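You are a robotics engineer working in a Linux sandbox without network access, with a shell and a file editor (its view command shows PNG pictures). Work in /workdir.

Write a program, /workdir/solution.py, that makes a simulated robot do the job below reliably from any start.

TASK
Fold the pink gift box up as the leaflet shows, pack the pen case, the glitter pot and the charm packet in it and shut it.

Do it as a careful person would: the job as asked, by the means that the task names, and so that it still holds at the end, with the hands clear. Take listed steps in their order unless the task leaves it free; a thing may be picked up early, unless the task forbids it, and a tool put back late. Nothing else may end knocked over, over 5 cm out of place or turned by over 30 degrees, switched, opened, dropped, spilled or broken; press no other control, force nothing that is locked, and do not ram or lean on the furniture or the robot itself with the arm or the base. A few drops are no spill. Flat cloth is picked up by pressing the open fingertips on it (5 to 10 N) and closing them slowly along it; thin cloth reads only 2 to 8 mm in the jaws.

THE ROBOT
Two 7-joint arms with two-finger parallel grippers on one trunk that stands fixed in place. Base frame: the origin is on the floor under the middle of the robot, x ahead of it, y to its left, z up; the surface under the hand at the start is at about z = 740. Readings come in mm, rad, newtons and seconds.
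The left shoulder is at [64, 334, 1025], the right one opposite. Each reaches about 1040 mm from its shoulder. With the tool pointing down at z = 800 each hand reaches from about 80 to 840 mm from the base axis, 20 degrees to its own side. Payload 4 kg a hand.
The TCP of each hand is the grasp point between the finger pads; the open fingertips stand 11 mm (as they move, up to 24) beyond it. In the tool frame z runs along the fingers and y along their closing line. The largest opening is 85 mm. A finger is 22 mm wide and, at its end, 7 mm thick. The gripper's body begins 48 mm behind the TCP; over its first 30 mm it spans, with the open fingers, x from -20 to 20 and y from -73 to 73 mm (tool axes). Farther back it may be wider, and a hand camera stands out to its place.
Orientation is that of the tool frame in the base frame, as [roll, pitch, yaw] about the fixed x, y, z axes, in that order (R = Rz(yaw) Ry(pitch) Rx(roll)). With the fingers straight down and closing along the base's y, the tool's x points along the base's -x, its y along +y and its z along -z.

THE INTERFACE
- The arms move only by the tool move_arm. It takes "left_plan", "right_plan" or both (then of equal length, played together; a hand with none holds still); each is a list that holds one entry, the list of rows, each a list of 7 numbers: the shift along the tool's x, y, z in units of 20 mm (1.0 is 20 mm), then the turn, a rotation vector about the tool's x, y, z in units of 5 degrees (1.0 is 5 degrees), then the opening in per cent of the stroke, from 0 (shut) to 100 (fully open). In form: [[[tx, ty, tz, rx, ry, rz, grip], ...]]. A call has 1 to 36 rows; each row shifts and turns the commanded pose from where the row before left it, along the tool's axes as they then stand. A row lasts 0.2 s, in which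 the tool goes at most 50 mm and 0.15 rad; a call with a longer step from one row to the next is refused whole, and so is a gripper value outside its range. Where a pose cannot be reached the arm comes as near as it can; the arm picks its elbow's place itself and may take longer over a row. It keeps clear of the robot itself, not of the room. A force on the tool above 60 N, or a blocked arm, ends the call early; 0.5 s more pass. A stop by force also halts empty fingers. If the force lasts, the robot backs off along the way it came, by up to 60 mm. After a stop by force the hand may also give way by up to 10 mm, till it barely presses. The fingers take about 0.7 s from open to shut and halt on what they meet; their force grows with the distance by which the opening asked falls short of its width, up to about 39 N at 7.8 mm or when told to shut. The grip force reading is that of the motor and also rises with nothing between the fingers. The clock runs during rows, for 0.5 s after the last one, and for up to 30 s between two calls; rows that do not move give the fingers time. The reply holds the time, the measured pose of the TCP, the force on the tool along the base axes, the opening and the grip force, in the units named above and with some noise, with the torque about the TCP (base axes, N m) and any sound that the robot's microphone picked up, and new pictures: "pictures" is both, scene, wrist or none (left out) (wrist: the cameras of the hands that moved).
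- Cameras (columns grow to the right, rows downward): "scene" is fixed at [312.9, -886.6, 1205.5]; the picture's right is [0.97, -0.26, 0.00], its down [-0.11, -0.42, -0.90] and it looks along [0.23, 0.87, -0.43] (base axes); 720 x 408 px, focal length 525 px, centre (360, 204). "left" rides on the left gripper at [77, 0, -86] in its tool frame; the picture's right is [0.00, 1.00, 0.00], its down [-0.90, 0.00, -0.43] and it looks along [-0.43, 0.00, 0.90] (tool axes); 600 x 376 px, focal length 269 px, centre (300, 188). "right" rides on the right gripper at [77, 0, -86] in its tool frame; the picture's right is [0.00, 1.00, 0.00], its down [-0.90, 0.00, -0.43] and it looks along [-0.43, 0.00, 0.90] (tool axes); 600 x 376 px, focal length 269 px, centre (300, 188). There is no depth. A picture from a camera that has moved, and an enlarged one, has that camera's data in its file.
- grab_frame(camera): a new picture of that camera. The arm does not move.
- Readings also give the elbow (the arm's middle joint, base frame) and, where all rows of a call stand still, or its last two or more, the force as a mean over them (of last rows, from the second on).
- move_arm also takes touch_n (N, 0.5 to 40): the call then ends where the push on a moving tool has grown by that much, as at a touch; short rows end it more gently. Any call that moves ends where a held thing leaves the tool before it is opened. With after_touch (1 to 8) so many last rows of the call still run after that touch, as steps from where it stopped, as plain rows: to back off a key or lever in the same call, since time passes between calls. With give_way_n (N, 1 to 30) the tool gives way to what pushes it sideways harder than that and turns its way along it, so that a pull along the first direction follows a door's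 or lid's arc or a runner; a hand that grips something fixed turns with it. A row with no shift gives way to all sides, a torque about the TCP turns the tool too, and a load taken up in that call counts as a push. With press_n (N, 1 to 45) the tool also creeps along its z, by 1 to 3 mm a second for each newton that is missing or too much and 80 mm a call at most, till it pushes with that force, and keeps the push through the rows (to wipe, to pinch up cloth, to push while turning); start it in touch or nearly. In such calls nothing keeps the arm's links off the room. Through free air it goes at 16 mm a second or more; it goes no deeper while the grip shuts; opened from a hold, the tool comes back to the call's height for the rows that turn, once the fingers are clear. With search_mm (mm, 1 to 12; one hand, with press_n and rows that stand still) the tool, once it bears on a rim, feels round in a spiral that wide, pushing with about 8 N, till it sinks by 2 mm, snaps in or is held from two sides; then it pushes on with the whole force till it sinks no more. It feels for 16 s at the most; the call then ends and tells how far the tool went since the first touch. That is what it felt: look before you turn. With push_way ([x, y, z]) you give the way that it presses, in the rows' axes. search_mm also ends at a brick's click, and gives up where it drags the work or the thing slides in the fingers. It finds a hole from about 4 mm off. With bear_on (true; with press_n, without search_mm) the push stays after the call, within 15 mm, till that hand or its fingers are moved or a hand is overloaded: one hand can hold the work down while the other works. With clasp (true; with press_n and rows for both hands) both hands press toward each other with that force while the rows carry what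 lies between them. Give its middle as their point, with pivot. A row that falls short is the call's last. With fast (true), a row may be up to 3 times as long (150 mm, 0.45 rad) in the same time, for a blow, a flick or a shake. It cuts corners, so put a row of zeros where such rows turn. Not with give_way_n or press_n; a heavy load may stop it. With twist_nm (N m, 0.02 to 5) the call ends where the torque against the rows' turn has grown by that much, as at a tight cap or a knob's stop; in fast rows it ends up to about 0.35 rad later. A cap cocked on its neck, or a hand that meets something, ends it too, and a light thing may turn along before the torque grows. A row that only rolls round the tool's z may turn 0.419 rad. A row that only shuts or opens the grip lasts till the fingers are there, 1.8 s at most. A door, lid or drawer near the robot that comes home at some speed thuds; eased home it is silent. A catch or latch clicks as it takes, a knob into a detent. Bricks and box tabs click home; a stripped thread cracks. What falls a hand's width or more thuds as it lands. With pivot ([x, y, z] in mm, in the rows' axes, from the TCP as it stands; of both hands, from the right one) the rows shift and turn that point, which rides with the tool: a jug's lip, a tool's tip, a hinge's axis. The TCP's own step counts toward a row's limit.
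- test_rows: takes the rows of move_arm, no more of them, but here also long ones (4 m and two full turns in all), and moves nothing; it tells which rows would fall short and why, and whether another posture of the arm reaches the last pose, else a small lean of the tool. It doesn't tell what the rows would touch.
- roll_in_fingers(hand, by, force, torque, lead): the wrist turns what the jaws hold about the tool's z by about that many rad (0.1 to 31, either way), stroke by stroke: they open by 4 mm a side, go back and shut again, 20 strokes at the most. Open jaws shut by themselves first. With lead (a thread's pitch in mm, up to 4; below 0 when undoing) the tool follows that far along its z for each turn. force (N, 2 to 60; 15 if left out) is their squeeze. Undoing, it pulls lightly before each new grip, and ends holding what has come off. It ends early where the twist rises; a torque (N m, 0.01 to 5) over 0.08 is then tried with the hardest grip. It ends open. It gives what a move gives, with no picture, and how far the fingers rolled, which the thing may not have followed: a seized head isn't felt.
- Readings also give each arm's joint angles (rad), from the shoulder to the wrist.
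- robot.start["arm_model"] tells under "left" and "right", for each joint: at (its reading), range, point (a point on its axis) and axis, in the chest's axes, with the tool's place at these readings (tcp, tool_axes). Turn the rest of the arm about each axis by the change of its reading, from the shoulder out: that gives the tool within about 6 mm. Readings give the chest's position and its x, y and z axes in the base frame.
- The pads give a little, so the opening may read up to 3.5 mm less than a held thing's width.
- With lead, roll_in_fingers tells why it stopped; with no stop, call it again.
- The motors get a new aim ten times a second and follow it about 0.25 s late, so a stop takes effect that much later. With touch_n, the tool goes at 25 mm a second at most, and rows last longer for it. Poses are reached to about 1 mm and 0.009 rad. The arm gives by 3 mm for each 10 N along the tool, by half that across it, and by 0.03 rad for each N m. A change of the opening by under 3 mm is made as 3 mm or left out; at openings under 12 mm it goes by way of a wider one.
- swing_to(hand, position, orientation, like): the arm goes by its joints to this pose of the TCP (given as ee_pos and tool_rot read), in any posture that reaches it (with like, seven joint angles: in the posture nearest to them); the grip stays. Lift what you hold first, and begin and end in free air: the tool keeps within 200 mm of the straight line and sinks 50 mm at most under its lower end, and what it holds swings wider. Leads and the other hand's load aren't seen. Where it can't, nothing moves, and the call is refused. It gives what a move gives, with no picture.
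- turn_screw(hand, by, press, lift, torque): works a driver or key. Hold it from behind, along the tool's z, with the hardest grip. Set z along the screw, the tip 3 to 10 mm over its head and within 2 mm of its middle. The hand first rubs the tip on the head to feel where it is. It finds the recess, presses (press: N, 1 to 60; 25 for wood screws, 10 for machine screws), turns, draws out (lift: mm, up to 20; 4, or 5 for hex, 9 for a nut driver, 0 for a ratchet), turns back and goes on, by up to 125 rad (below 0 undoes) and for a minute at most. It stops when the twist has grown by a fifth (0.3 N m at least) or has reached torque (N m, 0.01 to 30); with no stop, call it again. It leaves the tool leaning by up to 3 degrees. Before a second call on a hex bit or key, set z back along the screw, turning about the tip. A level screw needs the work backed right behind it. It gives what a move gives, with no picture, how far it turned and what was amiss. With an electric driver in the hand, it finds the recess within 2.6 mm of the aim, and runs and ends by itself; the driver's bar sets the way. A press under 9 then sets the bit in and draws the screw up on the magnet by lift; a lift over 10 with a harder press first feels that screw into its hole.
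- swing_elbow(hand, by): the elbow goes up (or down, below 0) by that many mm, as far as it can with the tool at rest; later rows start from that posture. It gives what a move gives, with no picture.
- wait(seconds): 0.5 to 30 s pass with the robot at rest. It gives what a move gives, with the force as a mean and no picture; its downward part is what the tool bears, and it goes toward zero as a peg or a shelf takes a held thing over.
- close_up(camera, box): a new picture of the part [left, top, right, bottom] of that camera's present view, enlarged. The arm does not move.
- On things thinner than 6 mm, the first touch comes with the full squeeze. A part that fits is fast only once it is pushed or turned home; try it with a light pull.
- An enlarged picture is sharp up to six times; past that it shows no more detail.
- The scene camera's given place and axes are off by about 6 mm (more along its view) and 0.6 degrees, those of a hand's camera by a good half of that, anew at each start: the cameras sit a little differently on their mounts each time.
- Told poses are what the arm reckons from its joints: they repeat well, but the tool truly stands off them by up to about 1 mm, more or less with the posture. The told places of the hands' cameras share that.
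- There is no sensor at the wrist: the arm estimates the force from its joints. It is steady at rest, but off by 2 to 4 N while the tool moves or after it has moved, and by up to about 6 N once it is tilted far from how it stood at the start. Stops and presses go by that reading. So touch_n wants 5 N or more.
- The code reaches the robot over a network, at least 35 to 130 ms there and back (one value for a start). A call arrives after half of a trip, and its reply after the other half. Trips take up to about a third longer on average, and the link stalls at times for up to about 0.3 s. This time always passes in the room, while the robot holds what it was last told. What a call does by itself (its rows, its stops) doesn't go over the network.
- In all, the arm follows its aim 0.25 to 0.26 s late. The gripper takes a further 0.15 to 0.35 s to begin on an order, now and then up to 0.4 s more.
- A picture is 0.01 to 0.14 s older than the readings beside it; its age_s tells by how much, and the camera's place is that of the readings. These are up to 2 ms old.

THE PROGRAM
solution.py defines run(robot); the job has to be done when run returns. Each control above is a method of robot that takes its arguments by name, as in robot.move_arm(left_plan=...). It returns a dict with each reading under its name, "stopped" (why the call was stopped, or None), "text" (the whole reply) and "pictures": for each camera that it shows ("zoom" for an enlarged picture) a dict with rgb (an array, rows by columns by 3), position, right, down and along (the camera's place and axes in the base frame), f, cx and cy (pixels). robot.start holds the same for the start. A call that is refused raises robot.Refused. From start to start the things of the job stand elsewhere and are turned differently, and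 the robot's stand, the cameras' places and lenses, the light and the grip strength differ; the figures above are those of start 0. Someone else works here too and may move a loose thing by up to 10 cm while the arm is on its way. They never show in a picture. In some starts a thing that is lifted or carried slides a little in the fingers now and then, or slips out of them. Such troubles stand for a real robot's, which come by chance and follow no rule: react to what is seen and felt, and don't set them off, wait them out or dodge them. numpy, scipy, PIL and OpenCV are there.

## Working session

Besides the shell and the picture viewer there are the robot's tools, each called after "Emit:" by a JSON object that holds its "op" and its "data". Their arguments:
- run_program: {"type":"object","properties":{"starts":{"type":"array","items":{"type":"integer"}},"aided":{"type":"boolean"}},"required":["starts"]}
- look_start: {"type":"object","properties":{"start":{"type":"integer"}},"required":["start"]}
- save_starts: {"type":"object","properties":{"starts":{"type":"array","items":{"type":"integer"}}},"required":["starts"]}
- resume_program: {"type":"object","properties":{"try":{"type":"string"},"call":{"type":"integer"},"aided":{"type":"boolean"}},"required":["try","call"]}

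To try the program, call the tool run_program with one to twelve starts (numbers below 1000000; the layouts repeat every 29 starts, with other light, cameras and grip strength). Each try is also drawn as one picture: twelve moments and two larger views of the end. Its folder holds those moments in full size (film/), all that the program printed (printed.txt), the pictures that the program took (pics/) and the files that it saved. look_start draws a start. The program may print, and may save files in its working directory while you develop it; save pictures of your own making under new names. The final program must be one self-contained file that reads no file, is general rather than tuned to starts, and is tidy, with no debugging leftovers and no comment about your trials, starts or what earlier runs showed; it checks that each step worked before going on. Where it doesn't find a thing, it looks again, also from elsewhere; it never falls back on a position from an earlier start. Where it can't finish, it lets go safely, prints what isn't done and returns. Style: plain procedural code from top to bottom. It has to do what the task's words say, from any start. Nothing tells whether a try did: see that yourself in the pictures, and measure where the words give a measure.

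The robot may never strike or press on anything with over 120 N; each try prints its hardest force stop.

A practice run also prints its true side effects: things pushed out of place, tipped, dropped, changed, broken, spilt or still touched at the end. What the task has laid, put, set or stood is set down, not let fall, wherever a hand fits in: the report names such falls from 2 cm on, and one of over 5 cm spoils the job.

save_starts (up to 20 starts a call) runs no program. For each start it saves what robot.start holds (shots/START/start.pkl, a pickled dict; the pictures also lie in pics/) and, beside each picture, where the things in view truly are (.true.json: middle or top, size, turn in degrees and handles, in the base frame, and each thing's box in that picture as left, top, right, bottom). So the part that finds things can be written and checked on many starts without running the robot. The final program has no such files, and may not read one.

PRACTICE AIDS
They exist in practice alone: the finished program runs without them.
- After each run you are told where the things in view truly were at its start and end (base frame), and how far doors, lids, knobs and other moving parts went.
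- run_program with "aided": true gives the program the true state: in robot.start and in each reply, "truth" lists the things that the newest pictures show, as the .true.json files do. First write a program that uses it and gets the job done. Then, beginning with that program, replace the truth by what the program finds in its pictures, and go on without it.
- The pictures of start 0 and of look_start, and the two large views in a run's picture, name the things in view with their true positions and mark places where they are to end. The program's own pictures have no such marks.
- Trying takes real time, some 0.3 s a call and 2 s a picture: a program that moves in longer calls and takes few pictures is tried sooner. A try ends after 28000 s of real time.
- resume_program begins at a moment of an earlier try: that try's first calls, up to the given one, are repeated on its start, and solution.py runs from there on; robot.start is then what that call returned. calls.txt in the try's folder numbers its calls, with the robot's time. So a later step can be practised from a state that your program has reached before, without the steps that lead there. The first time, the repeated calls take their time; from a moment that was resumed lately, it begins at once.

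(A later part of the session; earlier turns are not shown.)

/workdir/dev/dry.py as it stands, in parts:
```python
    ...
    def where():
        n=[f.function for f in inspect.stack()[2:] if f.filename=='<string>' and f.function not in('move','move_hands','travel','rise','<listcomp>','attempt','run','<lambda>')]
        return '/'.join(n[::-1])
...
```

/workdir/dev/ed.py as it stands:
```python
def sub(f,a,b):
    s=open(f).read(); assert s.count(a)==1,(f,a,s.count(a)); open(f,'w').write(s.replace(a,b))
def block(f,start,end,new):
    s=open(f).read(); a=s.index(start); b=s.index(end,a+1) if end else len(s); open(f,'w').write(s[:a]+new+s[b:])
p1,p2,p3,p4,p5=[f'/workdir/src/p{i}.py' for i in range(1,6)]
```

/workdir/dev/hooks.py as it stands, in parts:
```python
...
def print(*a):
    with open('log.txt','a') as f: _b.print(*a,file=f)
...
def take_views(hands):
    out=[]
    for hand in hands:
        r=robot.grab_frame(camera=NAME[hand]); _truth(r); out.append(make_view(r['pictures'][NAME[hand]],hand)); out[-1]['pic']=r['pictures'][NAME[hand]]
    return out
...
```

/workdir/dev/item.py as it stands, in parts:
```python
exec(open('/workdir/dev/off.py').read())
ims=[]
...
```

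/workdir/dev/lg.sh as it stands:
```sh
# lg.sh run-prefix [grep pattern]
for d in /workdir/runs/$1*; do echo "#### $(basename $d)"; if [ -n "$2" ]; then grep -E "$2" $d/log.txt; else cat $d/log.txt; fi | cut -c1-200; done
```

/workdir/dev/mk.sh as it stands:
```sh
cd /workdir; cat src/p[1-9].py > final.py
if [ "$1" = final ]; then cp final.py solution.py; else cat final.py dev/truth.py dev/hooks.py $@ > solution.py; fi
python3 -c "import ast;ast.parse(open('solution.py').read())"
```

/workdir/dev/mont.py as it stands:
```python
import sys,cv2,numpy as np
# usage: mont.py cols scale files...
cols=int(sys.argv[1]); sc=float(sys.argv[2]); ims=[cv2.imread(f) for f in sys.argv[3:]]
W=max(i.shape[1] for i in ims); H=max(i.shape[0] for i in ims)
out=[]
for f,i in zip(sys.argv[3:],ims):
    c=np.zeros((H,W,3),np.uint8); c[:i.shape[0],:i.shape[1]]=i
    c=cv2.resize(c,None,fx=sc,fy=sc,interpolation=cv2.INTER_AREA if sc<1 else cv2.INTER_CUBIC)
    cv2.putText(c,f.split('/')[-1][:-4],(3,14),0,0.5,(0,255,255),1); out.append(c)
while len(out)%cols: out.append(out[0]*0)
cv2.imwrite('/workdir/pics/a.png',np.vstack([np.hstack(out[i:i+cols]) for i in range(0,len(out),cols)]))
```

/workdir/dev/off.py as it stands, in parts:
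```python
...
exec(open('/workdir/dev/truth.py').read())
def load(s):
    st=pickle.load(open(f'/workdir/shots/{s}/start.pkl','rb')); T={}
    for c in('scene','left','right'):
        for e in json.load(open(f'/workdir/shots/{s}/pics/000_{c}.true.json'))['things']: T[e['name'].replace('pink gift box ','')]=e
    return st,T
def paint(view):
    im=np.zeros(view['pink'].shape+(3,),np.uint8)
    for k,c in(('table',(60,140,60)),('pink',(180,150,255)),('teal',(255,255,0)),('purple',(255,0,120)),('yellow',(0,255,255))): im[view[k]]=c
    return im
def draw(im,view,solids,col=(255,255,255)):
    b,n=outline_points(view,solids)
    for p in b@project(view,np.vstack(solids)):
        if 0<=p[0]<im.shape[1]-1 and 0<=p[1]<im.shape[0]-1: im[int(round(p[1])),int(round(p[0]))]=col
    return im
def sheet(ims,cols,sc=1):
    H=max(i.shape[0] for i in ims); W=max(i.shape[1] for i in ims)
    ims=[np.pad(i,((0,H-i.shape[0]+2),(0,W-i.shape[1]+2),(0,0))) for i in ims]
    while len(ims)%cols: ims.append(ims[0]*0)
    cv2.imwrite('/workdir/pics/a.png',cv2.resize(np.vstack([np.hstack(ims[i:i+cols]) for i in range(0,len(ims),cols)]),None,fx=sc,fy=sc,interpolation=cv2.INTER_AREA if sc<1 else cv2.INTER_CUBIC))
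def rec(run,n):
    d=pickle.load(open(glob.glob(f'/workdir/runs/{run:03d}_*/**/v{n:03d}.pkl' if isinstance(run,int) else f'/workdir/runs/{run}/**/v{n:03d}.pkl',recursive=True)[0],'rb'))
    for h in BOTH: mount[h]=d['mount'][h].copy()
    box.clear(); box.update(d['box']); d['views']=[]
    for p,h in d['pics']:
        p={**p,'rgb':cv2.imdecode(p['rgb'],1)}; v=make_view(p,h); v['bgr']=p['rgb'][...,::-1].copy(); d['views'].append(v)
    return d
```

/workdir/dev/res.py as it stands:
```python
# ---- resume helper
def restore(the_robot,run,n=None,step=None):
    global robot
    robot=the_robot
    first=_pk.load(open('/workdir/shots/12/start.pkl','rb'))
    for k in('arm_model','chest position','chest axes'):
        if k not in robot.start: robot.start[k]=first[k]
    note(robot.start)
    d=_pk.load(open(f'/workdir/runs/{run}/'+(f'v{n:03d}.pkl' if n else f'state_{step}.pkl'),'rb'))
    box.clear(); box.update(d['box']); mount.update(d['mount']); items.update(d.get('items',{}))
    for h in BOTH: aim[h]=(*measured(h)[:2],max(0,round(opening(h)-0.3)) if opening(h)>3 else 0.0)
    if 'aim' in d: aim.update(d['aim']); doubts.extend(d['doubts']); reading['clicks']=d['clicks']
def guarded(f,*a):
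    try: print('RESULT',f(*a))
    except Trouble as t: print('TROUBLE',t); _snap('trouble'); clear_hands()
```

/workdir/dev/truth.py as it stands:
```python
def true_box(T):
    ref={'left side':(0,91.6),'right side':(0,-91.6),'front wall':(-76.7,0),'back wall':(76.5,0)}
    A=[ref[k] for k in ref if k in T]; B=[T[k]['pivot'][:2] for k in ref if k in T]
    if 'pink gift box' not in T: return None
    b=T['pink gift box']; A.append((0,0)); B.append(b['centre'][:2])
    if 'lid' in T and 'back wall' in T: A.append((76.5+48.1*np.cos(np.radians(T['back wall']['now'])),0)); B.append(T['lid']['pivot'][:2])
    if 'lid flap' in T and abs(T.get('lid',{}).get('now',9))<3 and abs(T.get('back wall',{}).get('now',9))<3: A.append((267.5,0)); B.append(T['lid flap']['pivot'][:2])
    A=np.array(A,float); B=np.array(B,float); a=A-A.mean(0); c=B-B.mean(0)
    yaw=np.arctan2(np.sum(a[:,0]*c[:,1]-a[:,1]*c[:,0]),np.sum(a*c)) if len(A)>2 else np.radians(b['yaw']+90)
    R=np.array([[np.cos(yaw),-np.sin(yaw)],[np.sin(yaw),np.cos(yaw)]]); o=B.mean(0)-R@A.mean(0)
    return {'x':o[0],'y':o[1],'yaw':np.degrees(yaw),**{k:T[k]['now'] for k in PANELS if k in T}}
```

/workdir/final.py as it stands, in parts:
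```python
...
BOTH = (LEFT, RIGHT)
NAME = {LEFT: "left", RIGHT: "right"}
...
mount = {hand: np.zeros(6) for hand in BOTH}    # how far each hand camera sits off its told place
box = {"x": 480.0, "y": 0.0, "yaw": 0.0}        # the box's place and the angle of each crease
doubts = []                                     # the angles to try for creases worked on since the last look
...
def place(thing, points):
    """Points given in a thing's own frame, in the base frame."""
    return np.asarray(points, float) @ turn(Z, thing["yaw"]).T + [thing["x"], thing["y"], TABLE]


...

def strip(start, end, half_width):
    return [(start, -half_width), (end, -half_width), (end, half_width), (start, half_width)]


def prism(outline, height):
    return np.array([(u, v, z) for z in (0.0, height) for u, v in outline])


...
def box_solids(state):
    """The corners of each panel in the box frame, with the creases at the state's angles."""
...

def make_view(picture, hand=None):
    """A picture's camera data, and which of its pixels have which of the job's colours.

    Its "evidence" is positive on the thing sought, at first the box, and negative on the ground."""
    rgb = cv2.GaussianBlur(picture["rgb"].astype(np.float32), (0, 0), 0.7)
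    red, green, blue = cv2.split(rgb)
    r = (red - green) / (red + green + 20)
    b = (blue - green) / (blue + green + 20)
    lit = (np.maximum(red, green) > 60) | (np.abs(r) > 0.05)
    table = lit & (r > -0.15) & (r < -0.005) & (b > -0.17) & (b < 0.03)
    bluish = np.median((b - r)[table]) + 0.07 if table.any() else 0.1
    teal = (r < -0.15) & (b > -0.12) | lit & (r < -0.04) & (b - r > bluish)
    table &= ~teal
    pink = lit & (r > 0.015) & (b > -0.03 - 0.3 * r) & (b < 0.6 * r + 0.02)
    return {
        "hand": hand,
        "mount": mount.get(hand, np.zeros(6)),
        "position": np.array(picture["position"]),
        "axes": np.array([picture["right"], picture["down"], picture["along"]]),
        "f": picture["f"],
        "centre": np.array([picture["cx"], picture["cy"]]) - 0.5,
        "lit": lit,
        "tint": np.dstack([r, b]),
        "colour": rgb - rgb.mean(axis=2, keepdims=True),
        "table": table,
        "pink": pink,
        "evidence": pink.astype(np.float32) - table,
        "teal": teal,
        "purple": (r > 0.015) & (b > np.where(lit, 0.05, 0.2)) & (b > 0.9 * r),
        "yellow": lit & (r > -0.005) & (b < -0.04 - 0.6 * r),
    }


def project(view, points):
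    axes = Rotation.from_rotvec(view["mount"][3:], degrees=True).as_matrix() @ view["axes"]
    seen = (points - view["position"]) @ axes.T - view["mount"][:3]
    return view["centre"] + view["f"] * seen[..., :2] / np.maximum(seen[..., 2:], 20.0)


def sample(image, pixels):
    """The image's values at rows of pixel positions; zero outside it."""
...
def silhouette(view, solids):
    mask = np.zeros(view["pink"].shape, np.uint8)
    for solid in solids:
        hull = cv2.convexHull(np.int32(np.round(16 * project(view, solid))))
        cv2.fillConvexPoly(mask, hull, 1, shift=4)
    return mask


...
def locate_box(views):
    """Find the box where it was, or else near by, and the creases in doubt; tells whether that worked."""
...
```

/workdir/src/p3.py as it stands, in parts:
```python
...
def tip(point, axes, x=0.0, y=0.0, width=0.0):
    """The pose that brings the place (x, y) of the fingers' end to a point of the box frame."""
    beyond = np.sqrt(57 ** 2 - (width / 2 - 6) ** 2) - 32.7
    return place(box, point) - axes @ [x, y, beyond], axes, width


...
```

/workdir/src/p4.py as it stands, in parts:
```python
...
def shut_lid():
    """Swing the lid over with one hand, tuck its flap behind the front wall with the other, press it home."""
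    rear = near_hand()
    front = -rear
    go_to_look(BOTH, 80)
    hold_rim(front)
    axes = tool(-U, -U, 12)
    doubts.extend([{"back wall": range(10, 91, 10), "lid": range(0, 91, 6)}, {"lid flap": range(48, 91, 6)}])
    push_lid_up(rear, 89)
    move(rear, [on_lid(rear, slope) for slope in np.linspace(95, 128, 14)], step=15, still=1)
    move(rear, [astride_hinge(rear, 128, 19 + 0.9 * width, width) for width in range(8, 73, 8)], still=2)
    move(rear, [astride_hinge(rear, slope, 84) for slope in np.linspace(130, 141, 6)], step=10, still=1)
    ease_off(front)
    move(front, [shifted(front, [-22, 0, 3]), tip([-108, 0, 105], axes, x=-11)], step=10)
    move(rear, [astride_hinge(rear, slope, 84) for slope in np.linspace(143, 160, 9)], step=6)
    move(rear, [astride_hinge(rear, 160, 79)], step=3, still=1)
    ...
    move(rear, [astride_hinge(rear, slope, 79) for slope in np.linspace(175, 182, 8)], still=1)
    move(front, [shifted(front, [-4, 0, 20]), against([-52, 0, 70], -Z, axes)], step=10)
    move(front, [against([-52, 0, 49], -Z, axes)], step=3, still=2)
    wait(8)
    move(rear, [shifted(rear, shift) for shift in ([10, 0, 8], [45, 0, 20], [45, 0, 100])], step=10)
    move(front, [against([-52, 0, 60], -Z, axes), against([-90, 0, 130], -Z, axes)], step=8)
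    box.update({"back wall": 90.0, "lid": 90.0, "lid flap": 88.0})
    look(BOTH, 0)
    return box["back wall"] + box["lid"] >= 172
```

```bash
cd /workdir && python3 - <<'E'
exec(open('/workdir/dev/ed.py').read())
block(p2,'def make_view','def project','''def make_view(picture, hand=None):
    """A picture's camera data, and which of its pixels have which of the job's colours.

    Its "evidence" is positive on the thing sought, at first the box, and negative on the ground."""
    view = {
        "hand": hand,
        "mount": mount.get(hand, np.zeros(6)),
        "position": np.array(picture["position"]),
        "axes": np.array([picture["right"], picture["down"], picture["along"]]),
        "f": picture["f"],
        "centre": np.array([picture["cx"], picture["cy"]]) - 0.5,
        "size": picture["rgb"].shape[:2],
    }
    rgb = cv2.GaussianBlur(picture["rgb"].astype(np.float32), (0, 0), 0.7)
    if hand:
        rgb[silhouette(view, finger_solids(hand)) > 0] = 0
    red, green, blue = cv2.split(rgb)
    r = (red - green) / (red + green + 20)
    b = (blue - green) / (blue + green + 20)
    lit = (np.maximum(red, green) > 60) | (np.abs(r) > 0.05)
    table = lit & (r > -0.15) & (r < -0.005) & (b > -0.17) & (b < 0.03)
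    bluish = np.median((b - r)[table]) + 0.07 if table.any() else 0.1
    teal = (r < -0.15) & (b > -0.12) | lit & (r < -0.04) & (b - r > bluish)
    table &= ~teal
    pink = lit & (r > 0.015) & (b > -0.03 - 0.3 * r) & (b < 0.6 * r + 0.02)
    return {
        **view,
        "lit": lit,
        "tint": np.dstack([r, b]),
        "colour": rgb - rgb.mean(axis=2, keepdims=True),
        "table": table,
        "pink": pink,
        "evidence": pink.astype(np.float32) - table,
        "teal": teal,
        "purple": (r > 0.015) & (b > np.where(lit, 0.05, 0.2)) & (b > 0.9 * r),
        "yellow": lit & (r > -0.005) & (b < -0.04 - 0.6 * r),
    }


def finger_solids(hand):
    """The corners of the hand's finger pads, which mirror the colours around them."""
    position, axes, _ = measured(hand)
    gap = opening(hand)
    pad = prism(strip(-12, 12, 6), 45) + (fingertip_depth(gap) - 45) * Z
    return [position + (pad + side * (gap / 2 + 5) * V) @ axes.T for side in BOTH]


''')
sub(p2,'np.zeros(view["pink"].shape, np.uint8)','np.zeros(view["size"], np.uint8)')
sub(p3,'''    beyond = np.sqrt(57 ** 2 - (width / 2 - 6) ** 2) - 32.7
    return place(box, point) - axes @ [x, y, beyond], axes, width''','''    return place(box, point) - axes @ [x, y, fingertip_depth(width)], axes, width''')
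sub(p1,'''def strip(''','''def fingertip_depth(width):
    """How far the fingers' end stands beyond the TCP at that opening."""
    return np.sqrt(57 ** 2 - (width / 2 - 6) ** 2) - 32.7


def strip(''')
s=open('/workdir/dev/off.py').read()
s=s.replace("def load(s):","""_mv=make_view; _G={}
def measured(h): return _G['pose']
def opening(h): return _G.get('w',0.0)
def make_view(p,h=None):
    A=np.array([p['right'],p['down'],p['along']]).T@np.array([[0,1,0],[-.9026,0,-.4305],[-.4305,0,.9026]])
    _G['pose']=p.get('tool',(np.array(p['position'])-A@[77,0,-86],A,0)); _G['w']=p.get('w',_G.get('w0',0.0)); return _mv(p,h)
def load(s):""")
s=s.replace("    box.clear(); box.update(d['box']); d['views']=[]","    box.clear(); box.update(d['box']); d['views']=[]; _G['w0']=85.0 if d['kind']=='item' else 0.0")
open('/workdir/dev/off.py','w').write(s)
sub('/workdir/dev/hooks.py',"out[-1]['pic']=r['pictures'][NAME[hand]]","out[-1]['pic']={**r['pictures'][NAME[hand]],'tool':measured(hand),'w':opening(hand)}")
E
cat > /tmp/t.py <<'E'
exec(open('/workdir/dev/off.py').read())
d=rec('044_start2',2)
for bw,lid in((90,90),):
    box.update({"back wall":bw,"lid":lid,"lid flap":88.0})
    doubts[:]=[{"back wall": range(10, 91, 10), "lid": range(0, 97, 6)}, {"lid flap": range(48, 91, 6)}]
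    print(locate_box(d['views']),{k:round(box[k],1) for k in('back wall','lid','lid flap')})
def sc(bw,lid):
    solids=[place(box,s) for s in box_solids({**box,'back wall':bw,'lid':lid})]
    return int(sum(np.sum(v['evidence'][silhouette(v,solids)>0]) for v in d['views']))
print([(l,sc(88,l)) for l in(0,22,50,70,80,86,90,94,98)])
solids=[place(box,s) for s in box_solids(box)]
sheet([draw(paint(v),v,solids)[40:330,150:450] for v in d['views']],2,1.2)
E
python3 /tmp/t.py
```

```text
True {'back wall': np.float64(89.3), 'lid': np.float64(90.2), 'lid flap': np.float64(90.0)}
[(0, 13894), (22, 28484), (50, 28376), (70, 28952), (80, 29448), (86, 29757), (90, 29962), (94, 29998), (98, 29998)]
```

View /workdir/pics/a.png

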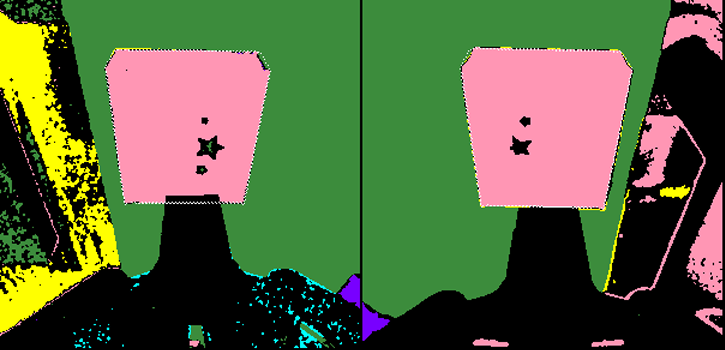

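```bash
cd /workdir && bash dev/lg.sh 043_start9 | sed -n '8,200p' | cut -c1-190 | grep -v "^   s[0-9]" | head -70; cat dev/x1.py; cat runs/043_start9/printed.txt | tail -5
```

```text
   clear_lane -> 99.3
== set the blank square [490, 99]
  v5 t=52 n=2 ok (452,100,35.7) err [1.3 0.3 0.2]
  v6 t=79 n=2 ok (489,99,-0.3) err [  8.4  -0.1 -23.8]
== fold the right side and its ears [-1]
  v7 t=96 n=1 ok (489,99,-0.2) err [  8.   -0.1 -23.8]
   bite -> 12.8
  v8 t=138 n=1 ok (490,101,-0.2) err [  8.1  -0.1 -23.6] RS=92/96 RFE=-43/-44 RBE=-43/-44
fold the right side and its ears: a move ended early: stopped in row 12 (left hand): the force on the tool passed its limit at 60 N (the readings are from after the stop); the commanded pose
  v9 t=172 n=2 ok (499,116,0.3) err [ 0.  -0.4  0.2] RS=96/92 RFE=91/100 RBE=62/63
  v10 t=190 n=1 ok (499,116,0.3) err [ 0.  -0.9  0.3]
  v11 t=199 n=2 ok (498,117,0.3) err [-0.1 -0.4  0.3] RFE=97/100
== fold the left side and its ears [1]
  v12 t=216 n=1 ok (498,117,0.2) err [-0.2 -0.1  0.2]
   bite -> 9.7
  v13 t=258 n=1 ok (499,117,0.3) err [-0.2 -0.1  0.2] LS=92/96 LFE=-44/-44 LBE=-42/-45 RFE=100/100
  v14 t=301 n=2 ok (500,116,0.6) err [0.3 0.2 0.2] LS=92/88 LFE=98/96 LBE=95/93
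== fold the front wall []
  v15 t=317 n=1 ok (500,115,0.7) err [ 0.2 -0.3  0.3]
   bite -> 10.6
   raise_front done t=339 {'RFE': 99.6, 'LBE': 92.7, 'RS': 91.8, 'LS': 87.8, 'WT': 58.5, 'IW': 17.3, 'FW': 79.3, 'RBE': 63.0, 'LFE': 96.2}
   roll_inner_wall done t=354 {'RFE': 89.6, 'LS': 90.5, 'WT': 70.6, 'IW': 109.6, 'FW': 90.0, 'LFE': 89.6}
   press_tabs done t=374 {'WT': 78.9, 'IW': 101.6}
   TEXT heard: click, click
   press_tabs done t=392 {'WT': 93.8, 'IW': 86.7}
  v16 t=407 n=2 ok (500,115,0.8) err [0.4 0.1 0.2] FW=90/89 WT=88/92 IW=90/87 LS=95/90 LFE=98/90 RFE=102/90
== draw the box nearer [402, 99]
  v17 t=431 n=2 ok (403,99,-0.1) err [-12.9  -1.3  -1.8] FW=93/89
== crease one wing of the lid [-1, 0]
  v18 t=449 n=1 ok (404,98,-0.0) err [ 1.4 -1.2  0.3] FW=97/89
   bite -> 17.3
  v19 t=491 n=1 ok (405,99,0.5) err [ 1.2 -1.2  0.3] RLW=90/93
  v20 t=500 n=2 ok (403,99,0.5) err [ 0.8 -0.7  0.1] RLW=99/93
== crease the other wing and the flap [1, 1]
  v21 t=517 n=1 ok (404,100,0.5) err [ 0.8 -0.2  0.1] RBE=65/63
   bite -> 13.3
  v22 t=559 n=1 ok (404,100,0.6) err [ 1.  -0.2  0.2] FW=99/89 LLW=90/92
   bite -> 15.9
  v23 t=605 n=1 ok (403,98,1.3) err [ 1.2 -0.7  0.2] LF=56/52
  v24 t=613 n=2 ok (402,97,1.4) err [ 1.  -1.7  0.5] LLW=97/92
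== lift the lid []
  v25 t=631 n=1 ok (402,96,1.5) err [ 1.3 -1.   0.2]
lift the lid: a move ended early: stopped in row 1 (left hand): the force on the tool passed its limit at 60 N (the readings are from after the stop); the commanded pose is now the measured 
  v26 t=676 n=2 ok (393,97,-2.9) err [-1.3 -0.4 -0.1] WT=88/81 IW=90/98 BW=18/0 lid=0/25 LF=64/51 LLW=101/92 RS=94/89 RBE=62/63 RLW=103/90
  v27 t=692 n=1 ok (396,96,-3.2) err [ 1.4 -1.6 -0.4] LF=69/51 LLW=103/92
  v28 t=733 n=2 ok (392,98,-6.3) err [ 1.6 -0.7  0. ] FW=96/90 RLW=102/87
== stand the back wall up []
  v29 t=755 n=1 ok (391,99,-6.2) err [ 0.6 -0.1  0.1]
  v30 t=804 n=2 ok (392,99,-6.2) err [ 1.7 -0.8  0. ] BW=24/-2 lid=0/35 LF=69/44 RBE=65/63
stand the back wall up: not right yet
  v31 t=826 n=1 ok (392,99,-6.3) err [ 2.2 -0.3 -0. ]
  v32 t=875 n=2 ok (393,98,-6.1) err [ 1.6 -0.7  0.2] FW=92/90 LLW=106/92
stand the back wall up: not right yet
  v33 t=898 n=1 ok (394,99,-6.1) err [ 2.5 -0.1  0.1] BW=27/-1 LF=72/43
  v34 t=945 n=2 ok (393,98,-6.1) err [ 2.1 -0.7 -0. ] RBE=67/63
stand the back wall up: not right yet
Not done: could not stand the back wall up
def ear9():
    hand,end,top=RIGHT,1,138
    def swept(angle, radius=40, up=14):
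        return tip([end * (73.2 + radius * cos(angle)), hand * (91.6 - radius * sin(angle)), up], outward(hand))
    A=np.linspace(-60, top, 16)
    for i in range(0,16,2):
        move(hand,[swept(a) for a in A[i:i+2]],step=15); print(reading['left_contact_force'],reading['left_elbow'],reading['right_elbow'])
def lift9():
    hand, lean = min(((hand, lean) for hand in BOTH for lean in (4, 14, 24)),
                     key=lambda way: max(posture(way[0], on_wing(*way, angle))[1] for angle in (0, 78)))
    print(hand,lean)
    hold(-hand, [-10, -hand * 30, CARD], outward(-hand, 20), 25, 120)
    travel(hand, tip([160, hand * 86.7, 130], tool(U), width=45))
    move(hand, [(place(box, [205, hand * 86.7, 85]), tool(U, U, lean), 45), on_wing(hand, lean, 0, 45)], still=1)
    move(hand, [on_wing(hand, lean, 0)], still=3)
    A=np.linspace(3, 78, 20)
    for i in range(0,20,4):
        move(hand, [on_wing(hand, lean, angle) for angle in A[i:i+4]], step=15); print(opening(hand),reading['left_grip_force'],np.degrees(reading['left_joint angles']).round(),(measured(hand)[0]-aim[hand][0]))
    wait(6)
    move(hand, [on_wing(hand, lean, 78, 45)], still=4)
    move(hand, [shifted(hand, [-15, 0, 60])],step=10)
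    move(hand, [(place(box, [120, hand * 150, 230]), tool(U), 45)])
_SNAP=('shut_lid','push_lid_up','ear9','lift9','roll_inner_wall','raise_front')
def run(r):
    t=r.start['t']; print('t',t)
    if abs(t-797.4)<2: restore(r,'043_start2',38); guarded(shut_lid)
    elif abs(t-266.6)<2: restore(r,'043_start0',13); guarded(fold_front)
    elif abs(t-277.5)<2: restore(r,'043_start6',13); guarded(fold_front)
    elif abs(t-158.4)<2: restore(r,'043_start9',9); box.update(x=490.0,y=101.0,yaw=-0.2); guarded(ear9)
    elif abs(t-612.8)<2: restore(r,'043_start9',25); guarded(lift9)
```

```bash
cd /workdir && python3 - <<'E'
exec(open('/workdir/dev/ed.py').read())
sub(p4,'"lid": range(0, 91, 6)','"lid": range(0, 97, 6)')
sub(p4,'box["lid"] >= 172','box["lid"] >= 174')
E
grep -n "612\.\|613\." runs/043_start9/calls.txt; bash dev/mk.sh dev/res.py dev/x1.py
```

```text
261:261 612.6 s swing_to
262:262 612.7 s grab_frame
263:263 612.8 s grab_frame
```

Emit:
{"op": "resume_program", "data": {"try": "043_start9", "call": 263, "aided": true}}

```text
start 9: the program ran to its end; ended at 666 s after 34 calls; force stops 2, the hardest at 60 N; side effects: none; picture: runs/053_start9/film.png
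truly, at the start (base frame, mm): pink gift box middle [450.0, 100.0, 741.0], turned -54.0 degrees; pen case middle [421.0, 348.0, 749.0], turned -72.0 degrees; pink gift box inside top [452.0, 101.0, 743.0], turned -54.0 degrees; glitter pot middle [417.0, -193.0, 750.0], turned -94.0 degrees; charm packet middle [542.0, -189.0, 749.0], turned -79.0 degrees; pink gift box right front ear middle [434.0, -54.0, 741.0], turned to -0.0 degrees (shut 90.0, open 0.0); pink gift box left back ear middle [465.0, 252.0, 741.0], turned to 0.0 degrees (shut 90.0, open 0.0); pink gift box right side middle [518.0, 6.0, 741.0], turned to 0.0 degrees (shut 90.0, open 0.0); pink gift box left lid wing middle [551.0, 301.0, 741.0], turned to 0.0 degrees (shut 90.0, open 0.0); pink gift box back wall middle [532.0, 158.0, 741.0], turned to -0.0 degrees (shut 90.0, open 0.0); pink gift box left side middle [383.0, 194.0, 741.0], turned to 0.0 degrees (shut 90.0, open 0.0); pink gift box lid middle [610.0, 214.0, 741.0], turned to 0.0 degrees (shut 90.0, open 0.0); pink gift box wall top middle [346.0, 25.0, 741.0], turned to -0.0 degrees (shut 90.0, open 0.0); pink gift box inner wall middle [324.0, 10.0, 741.0], turned to -0.0 degrees (shut 90.0, open 0.0); pink gift box front wall middle [368.0, 41.0, 741.0], turned to -0.0 degrees (shut 90.0, open 0.0); pink gift box right back ear middle [599.0, 64.0, 741.0], turned to 0.0 degrees (shut 90.0, open 0.0)
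truly, at the end (base frame, mm): pink gift box middle [395.0, 99.0, 741.0], turned -92.0 degrees; pen case middle [421.0, 348.0, 749.0], turned -72.0 degrees; pink gift box inside top [397.0, 99.0, 743.0], turned -92.0 degrees; glitter pot middle [417.0, -193.0, 750.0], turned -94.0 degrees; charm packet middle [542.0, -189.0, 749.0], turned -79.0 degrees; pink gift box wall top middle [322.0, 102.0, 790.0], turned to 81.0 degrees (shut 90.0, open 0.0); pink gift box right lid wing middle [578.0, 4.0, 788.0], turned to 86.3 degrees (shut 90.0, open 0.0); pink gift box right back ear middle [478.0, 28.0, 766.0], turned to 63.1 degrees (shut 90.0, open 0.0); pink gift box left side middle [399.0, 190.0, 766.0], turned to 90.5 degrees (shut 90.0, open 0.0); pink gift box inner wall middle [326.0, 102.0, 767.0], turned to 98.0 degrees (shut 90.0, open 0.0); pink gift box left front ear middle [324.0, 164.0, 765.0], turned to 89.6 degrees (shut 90.0, open 0.0); pink gift box front wall middle [319.0, 102.0, 766.0], turned to 89.5 degrees (shut 90.0, open 0.0); pink gift box left back ear middle [470.0, 161.0, 765.0], turned to 92.3 degrees (shut 90.0, open 0.0); pink gift box right side middle [392.0, 7.0, 766.0], turned to 88.6 degrees (shut 90.0, open 0.0); pink gift box lid middle [586.0, 92.0, 770.0], turned to 23.5 degrees (shut 90.0, open 0.0); pink gift box lid flap middle [656.0, 90.0, 818.0], turned to 51.1 degrees (shut 90.0, open 0.0)
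truly, parts that move: pink gift box right front ear turns from 90 (shut) to 0 (open) degrees: -0 at the start, -0 to 99.9 on the way, 89.6 at the end; pink gift box left back ear turns from 90 (shut) to 0 (open) degrees: 0 at the start, -78.1 to 157.5 on the way, 92.3 at the end; pink gift box right side turns from 90 (shut) to 0 (open) degrees: 0 at the start, 0 to 92 on the way, 88.6 at the end; pink gift box left lid wing turns from 90 (shut) to 0 (open) degrees: 0 at the start, 0 to 155 on the way, 92.2 at the end; pink gift box back wall turns from 90 (shut) to 0 (open) degrees: -0 at the start, -0.5 to 12.9 on the way, -0 at the end; pink gift box left side turns from 90 (shut) to 0 (open) degrees: 0 at the start, 0 to 160.7 on the way, 90.5 at the end; pink gift box lid turns from 90 (shut) to 0 (open) degrees: 0 at the start, -0.2 to 63.2 on the way, 23.5 at the end; pink gift box wall top turns from 90 (shut) to 0 (open) degrees: -0 at the start, -0 to 98.2 on the way, 81 at the end
```

```bash
cd /workdir; bash dev/lg.sh 053; python3 dev/mont.py 4 1.0 $(ls runs/053_start9/s*.png | sed -n '2,9p')
```

```text
#### 053_start9
t 612.8
-1 4
  v1 t=630 n=1 ok (402,96,1.5) err [ 1.7 -1.2  0.2] FW=96/89 WT=88/90 IW=90/89 LF=56/52 LS=94/90 LFE=98/90 LBE=95/92 LLW=96/92 RS=96/92 RFE=102/90 RBE=65/63 RLW=99/93
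   s1 lift9:6 t=639 -1.0 1.0 -1 {'RBE': 62.7, 'LBE': 92.4, 'LLW': 92.4, 'RLW': 93.1, 'RS': 91.5, 'LS': 90.5, 'LF': 51.5, 'WT': 90.3, 'RFE': 89.6, 'LFE': 89.6, 'IW': 88.8, 'FW': 89.4} F [ 2.  0. 25.] [
   s2 lift9:7 t=641 -1.0 1.0 -1 {'RLW': 90.1} F [ 2. -0. 25.] [-0.  3.  1.] w 2.9/33
   s3 lift9:10 t=642 -2.0 1.0 -1 {'BW': 7.5, 'lid': 5.4} F [ 1.  0. 27.] [-1.  2. -8.] w 3.1/33
3.1 28.8 [  4.  38. -15. 127. -48.  14. -60.] [-0.2 -0.9 -3.3]
   s4 lift9:10 t=644 -3.0 0.0 -2 {'RLW': 85.5, 'lid': 18.8} F [-2.  1. 34.] [  2.   0. -12.] w 3.1/34
3.1 29.1 [  4.  38. -14. 127. -47.  15. -60.] [ 0.5 -1.2 -0.3]
   s5 lift9:10 t=646 -5.0 -1.0 -3 {'lid': 34.0, 'WT': 87.8, 'IW': 91.3} F [-4. -0. 38.] [  1.  -1. -14.] w 3.1/34
3.1 28.9 [  4.  37. -14. 127. -47.  15. -60.] [ 0.8 -3.  -2.4]
   s6 lift9:10 t=647 -6.0 -1.0 -4 {'RBE': 64.8, 'lid': 49.4} F [-5. -1. 42.] [  3.  -5. -15.] w 3.6/34
3.6 29.1 [  5.  37. -14. 127. -47.  15. -60.] [ 1.7 -3.4 -2.2]
   s7 lift9:10 t=652 -9.0 -1.0 -5 {'BW': 10.2, 'lid': 63.0, 'WT': 84.8, 'IW': 94.3} F [-8.  1. 47.] [  5.  -3. -15.] w 3.6/35
3.6 28.8 [  5.  36. -13. 127. -47.  16. -61.] [ 2.3 -4.4 -3.2]
   s8 lift9:12 t=660 -7.0 3.0 -4 {'RS': 88.6, 'BW': 0.0, 'lid': 23.5, 'WT': 81.0, 'IW': 98.0} F [-1.  2.  3.] [-2. -0.  1.] w 44.9/0
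TROUBLE a move ended early: stopped in row 1 (left hand): the force on the tool passed its limit at 60 N (the readings are from after the stop); the commanded pose is now the measured one
   s9 trouble t=660 -7.0 3.0 -4 {} F [-1.  2.  3.] [-2. -0.  1.] w 44.9/0
```

View /workdir/pics/a.png

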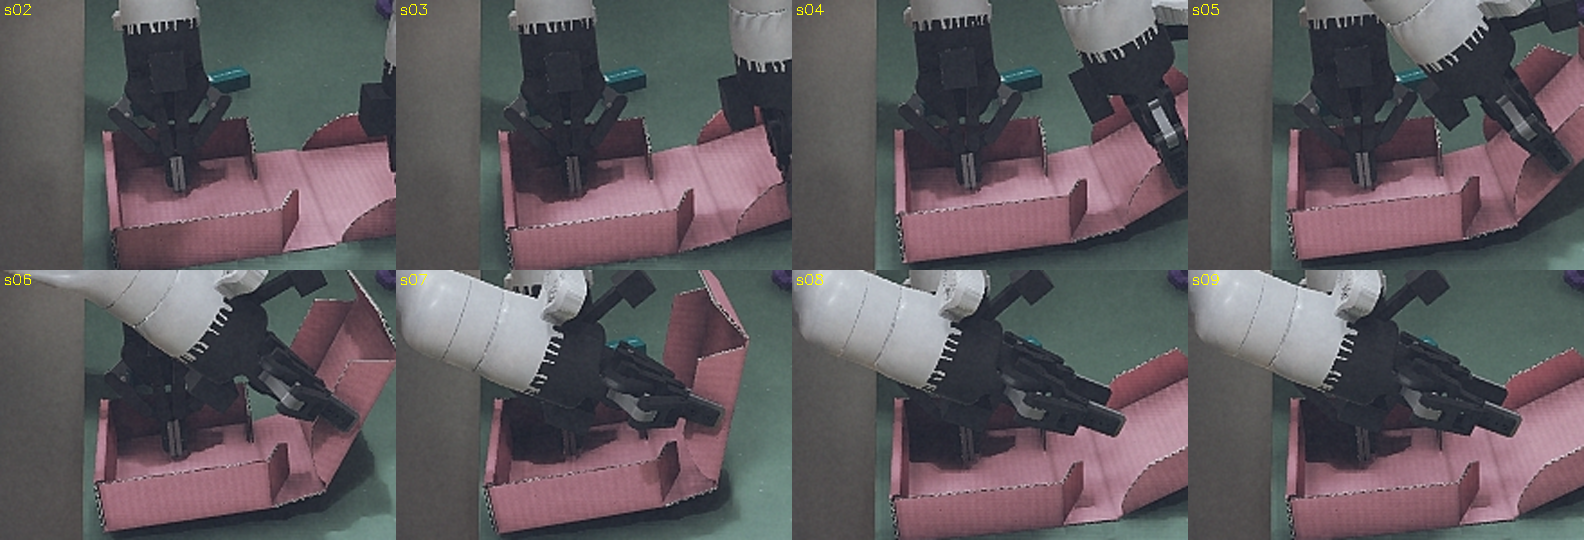

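```bash
cd /workdir
grep -h "no way there" runs/*/log.txt | cut -c1-400; grep -ho "ok.*" runs/04[1-3]*/log.txt | grep -o "[LR][FB]E=[0-9]*/[0-9]*" | tr '\n' ' '; grep -A4 "== lift" runs/04[13]*/log.txt | grep BW= | cut -c1-130
```

```text
shut the lid: the left arm has no way there: it found no way there; nothing moved
RFE=98/98 RBE=96/94 RFE=101/98 LFE=98/96 LBE=94/93 LFE=98/90 RFE=101/90 RFE=98/99 RBE=96/93 RFE=102/98 LFE=98/96 LBE=96/94 LFE=99/104 RFE=103/104 LFE=99/96 RFE=103/99 LFE=101/105 RFE=105/105 RFE=98/102 RBE=93/100 RFE=101/102 RBE=96/100 LFE=98/94 LBE=93/92 RFE=104/102 LFE=98/90 RFE=104/90 LBE=94/89 RBE=99/90 RFE=97/98 RBE=96/92 RFE=100/98 LFE=98/102 LBE=99/98 RFE=103/98 LFE=99/124 RFE=105/124 LFE=101/102 RFE=104/98 RFE=97/96 RBE=97/93 RFE=101/96 LFE=99/95 LBE=95/93 LFE=99/90 RFE=101/90 RBE=100/93 LBE=98/91 RFE=97/101 RBE=92/100 RFE=100/101 RBE=95/100 LFE=98/96 LBE=95/92 RBE=101/100 LFE=98/90 RFE=102/90 RBE=102/97 LBE=98/92 RFE=98/95 RBE=97/93 LFE=99/96 LBE=96/93 RFE=100/95 LFE=99/90 RFE=100/90 RBE=99/92 RBE=102/101 RFE=99/96 RBE=96/93 RFE=101/96 LFE=98/101 LBE=98/98 LBE=99/95 LFE=99/94 LFE=100/101 LBE=96/93 RFE=97/97 RBE=97/94 LFE=97/95 LBE=94/92 RFE=100/97 LFE=97/90 RFE=100/90 RBE=98/90 RFE=91/100 RBE=62/63 RFE=97/100 RFE=100/100 LFE=98/96 LBE=95/93 LFE=98/90 RFE=102/90 RBE=65/63 RBE=62/63 RBE=65/63 RBE=67/63 runs/041_start1/log.txt-  v30 t=626 n=2 ok (418,-115,-0.7) err [ 1.6 -0.2 -0.1] WT=82/85 BW=20/21 RLW=91/89
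runs/043_start2/log.txt-  v24 t=619 n=2 ok (415,-165,-1.2) err [ 1.   0.2 -0.2] WT=84/80 BW=23/24 LLW=93/90
runs/043_start3/log.txt-  v24 t=628 n=2 ok (375,-69,-0.9) err [ 2.3 -0.2  0.1] BW=26/27 LLW=95/90
runs/043_start5/log.txt-  v24 t=620 n=2 ok (415,47,0.4) err [ 0.3 -0.1 -0.2] WT=82/78 BW=23/24
runs/043_start7/log.txt-  v24 t=617 n=2 ok (415,-17,-0.1) err [0.7 0.1 0. ] WT=82/83 BW=26/27 LLW=94/90
runs/043_start9/log.txt-  v26 t=676 n=2 ok (393,97,-2.9) err [-1.3 -0.4 -0.1] WT=88/81 IW=90/98 BW=18/0 lid=0/25 LF=64/51 LLW=101/
```

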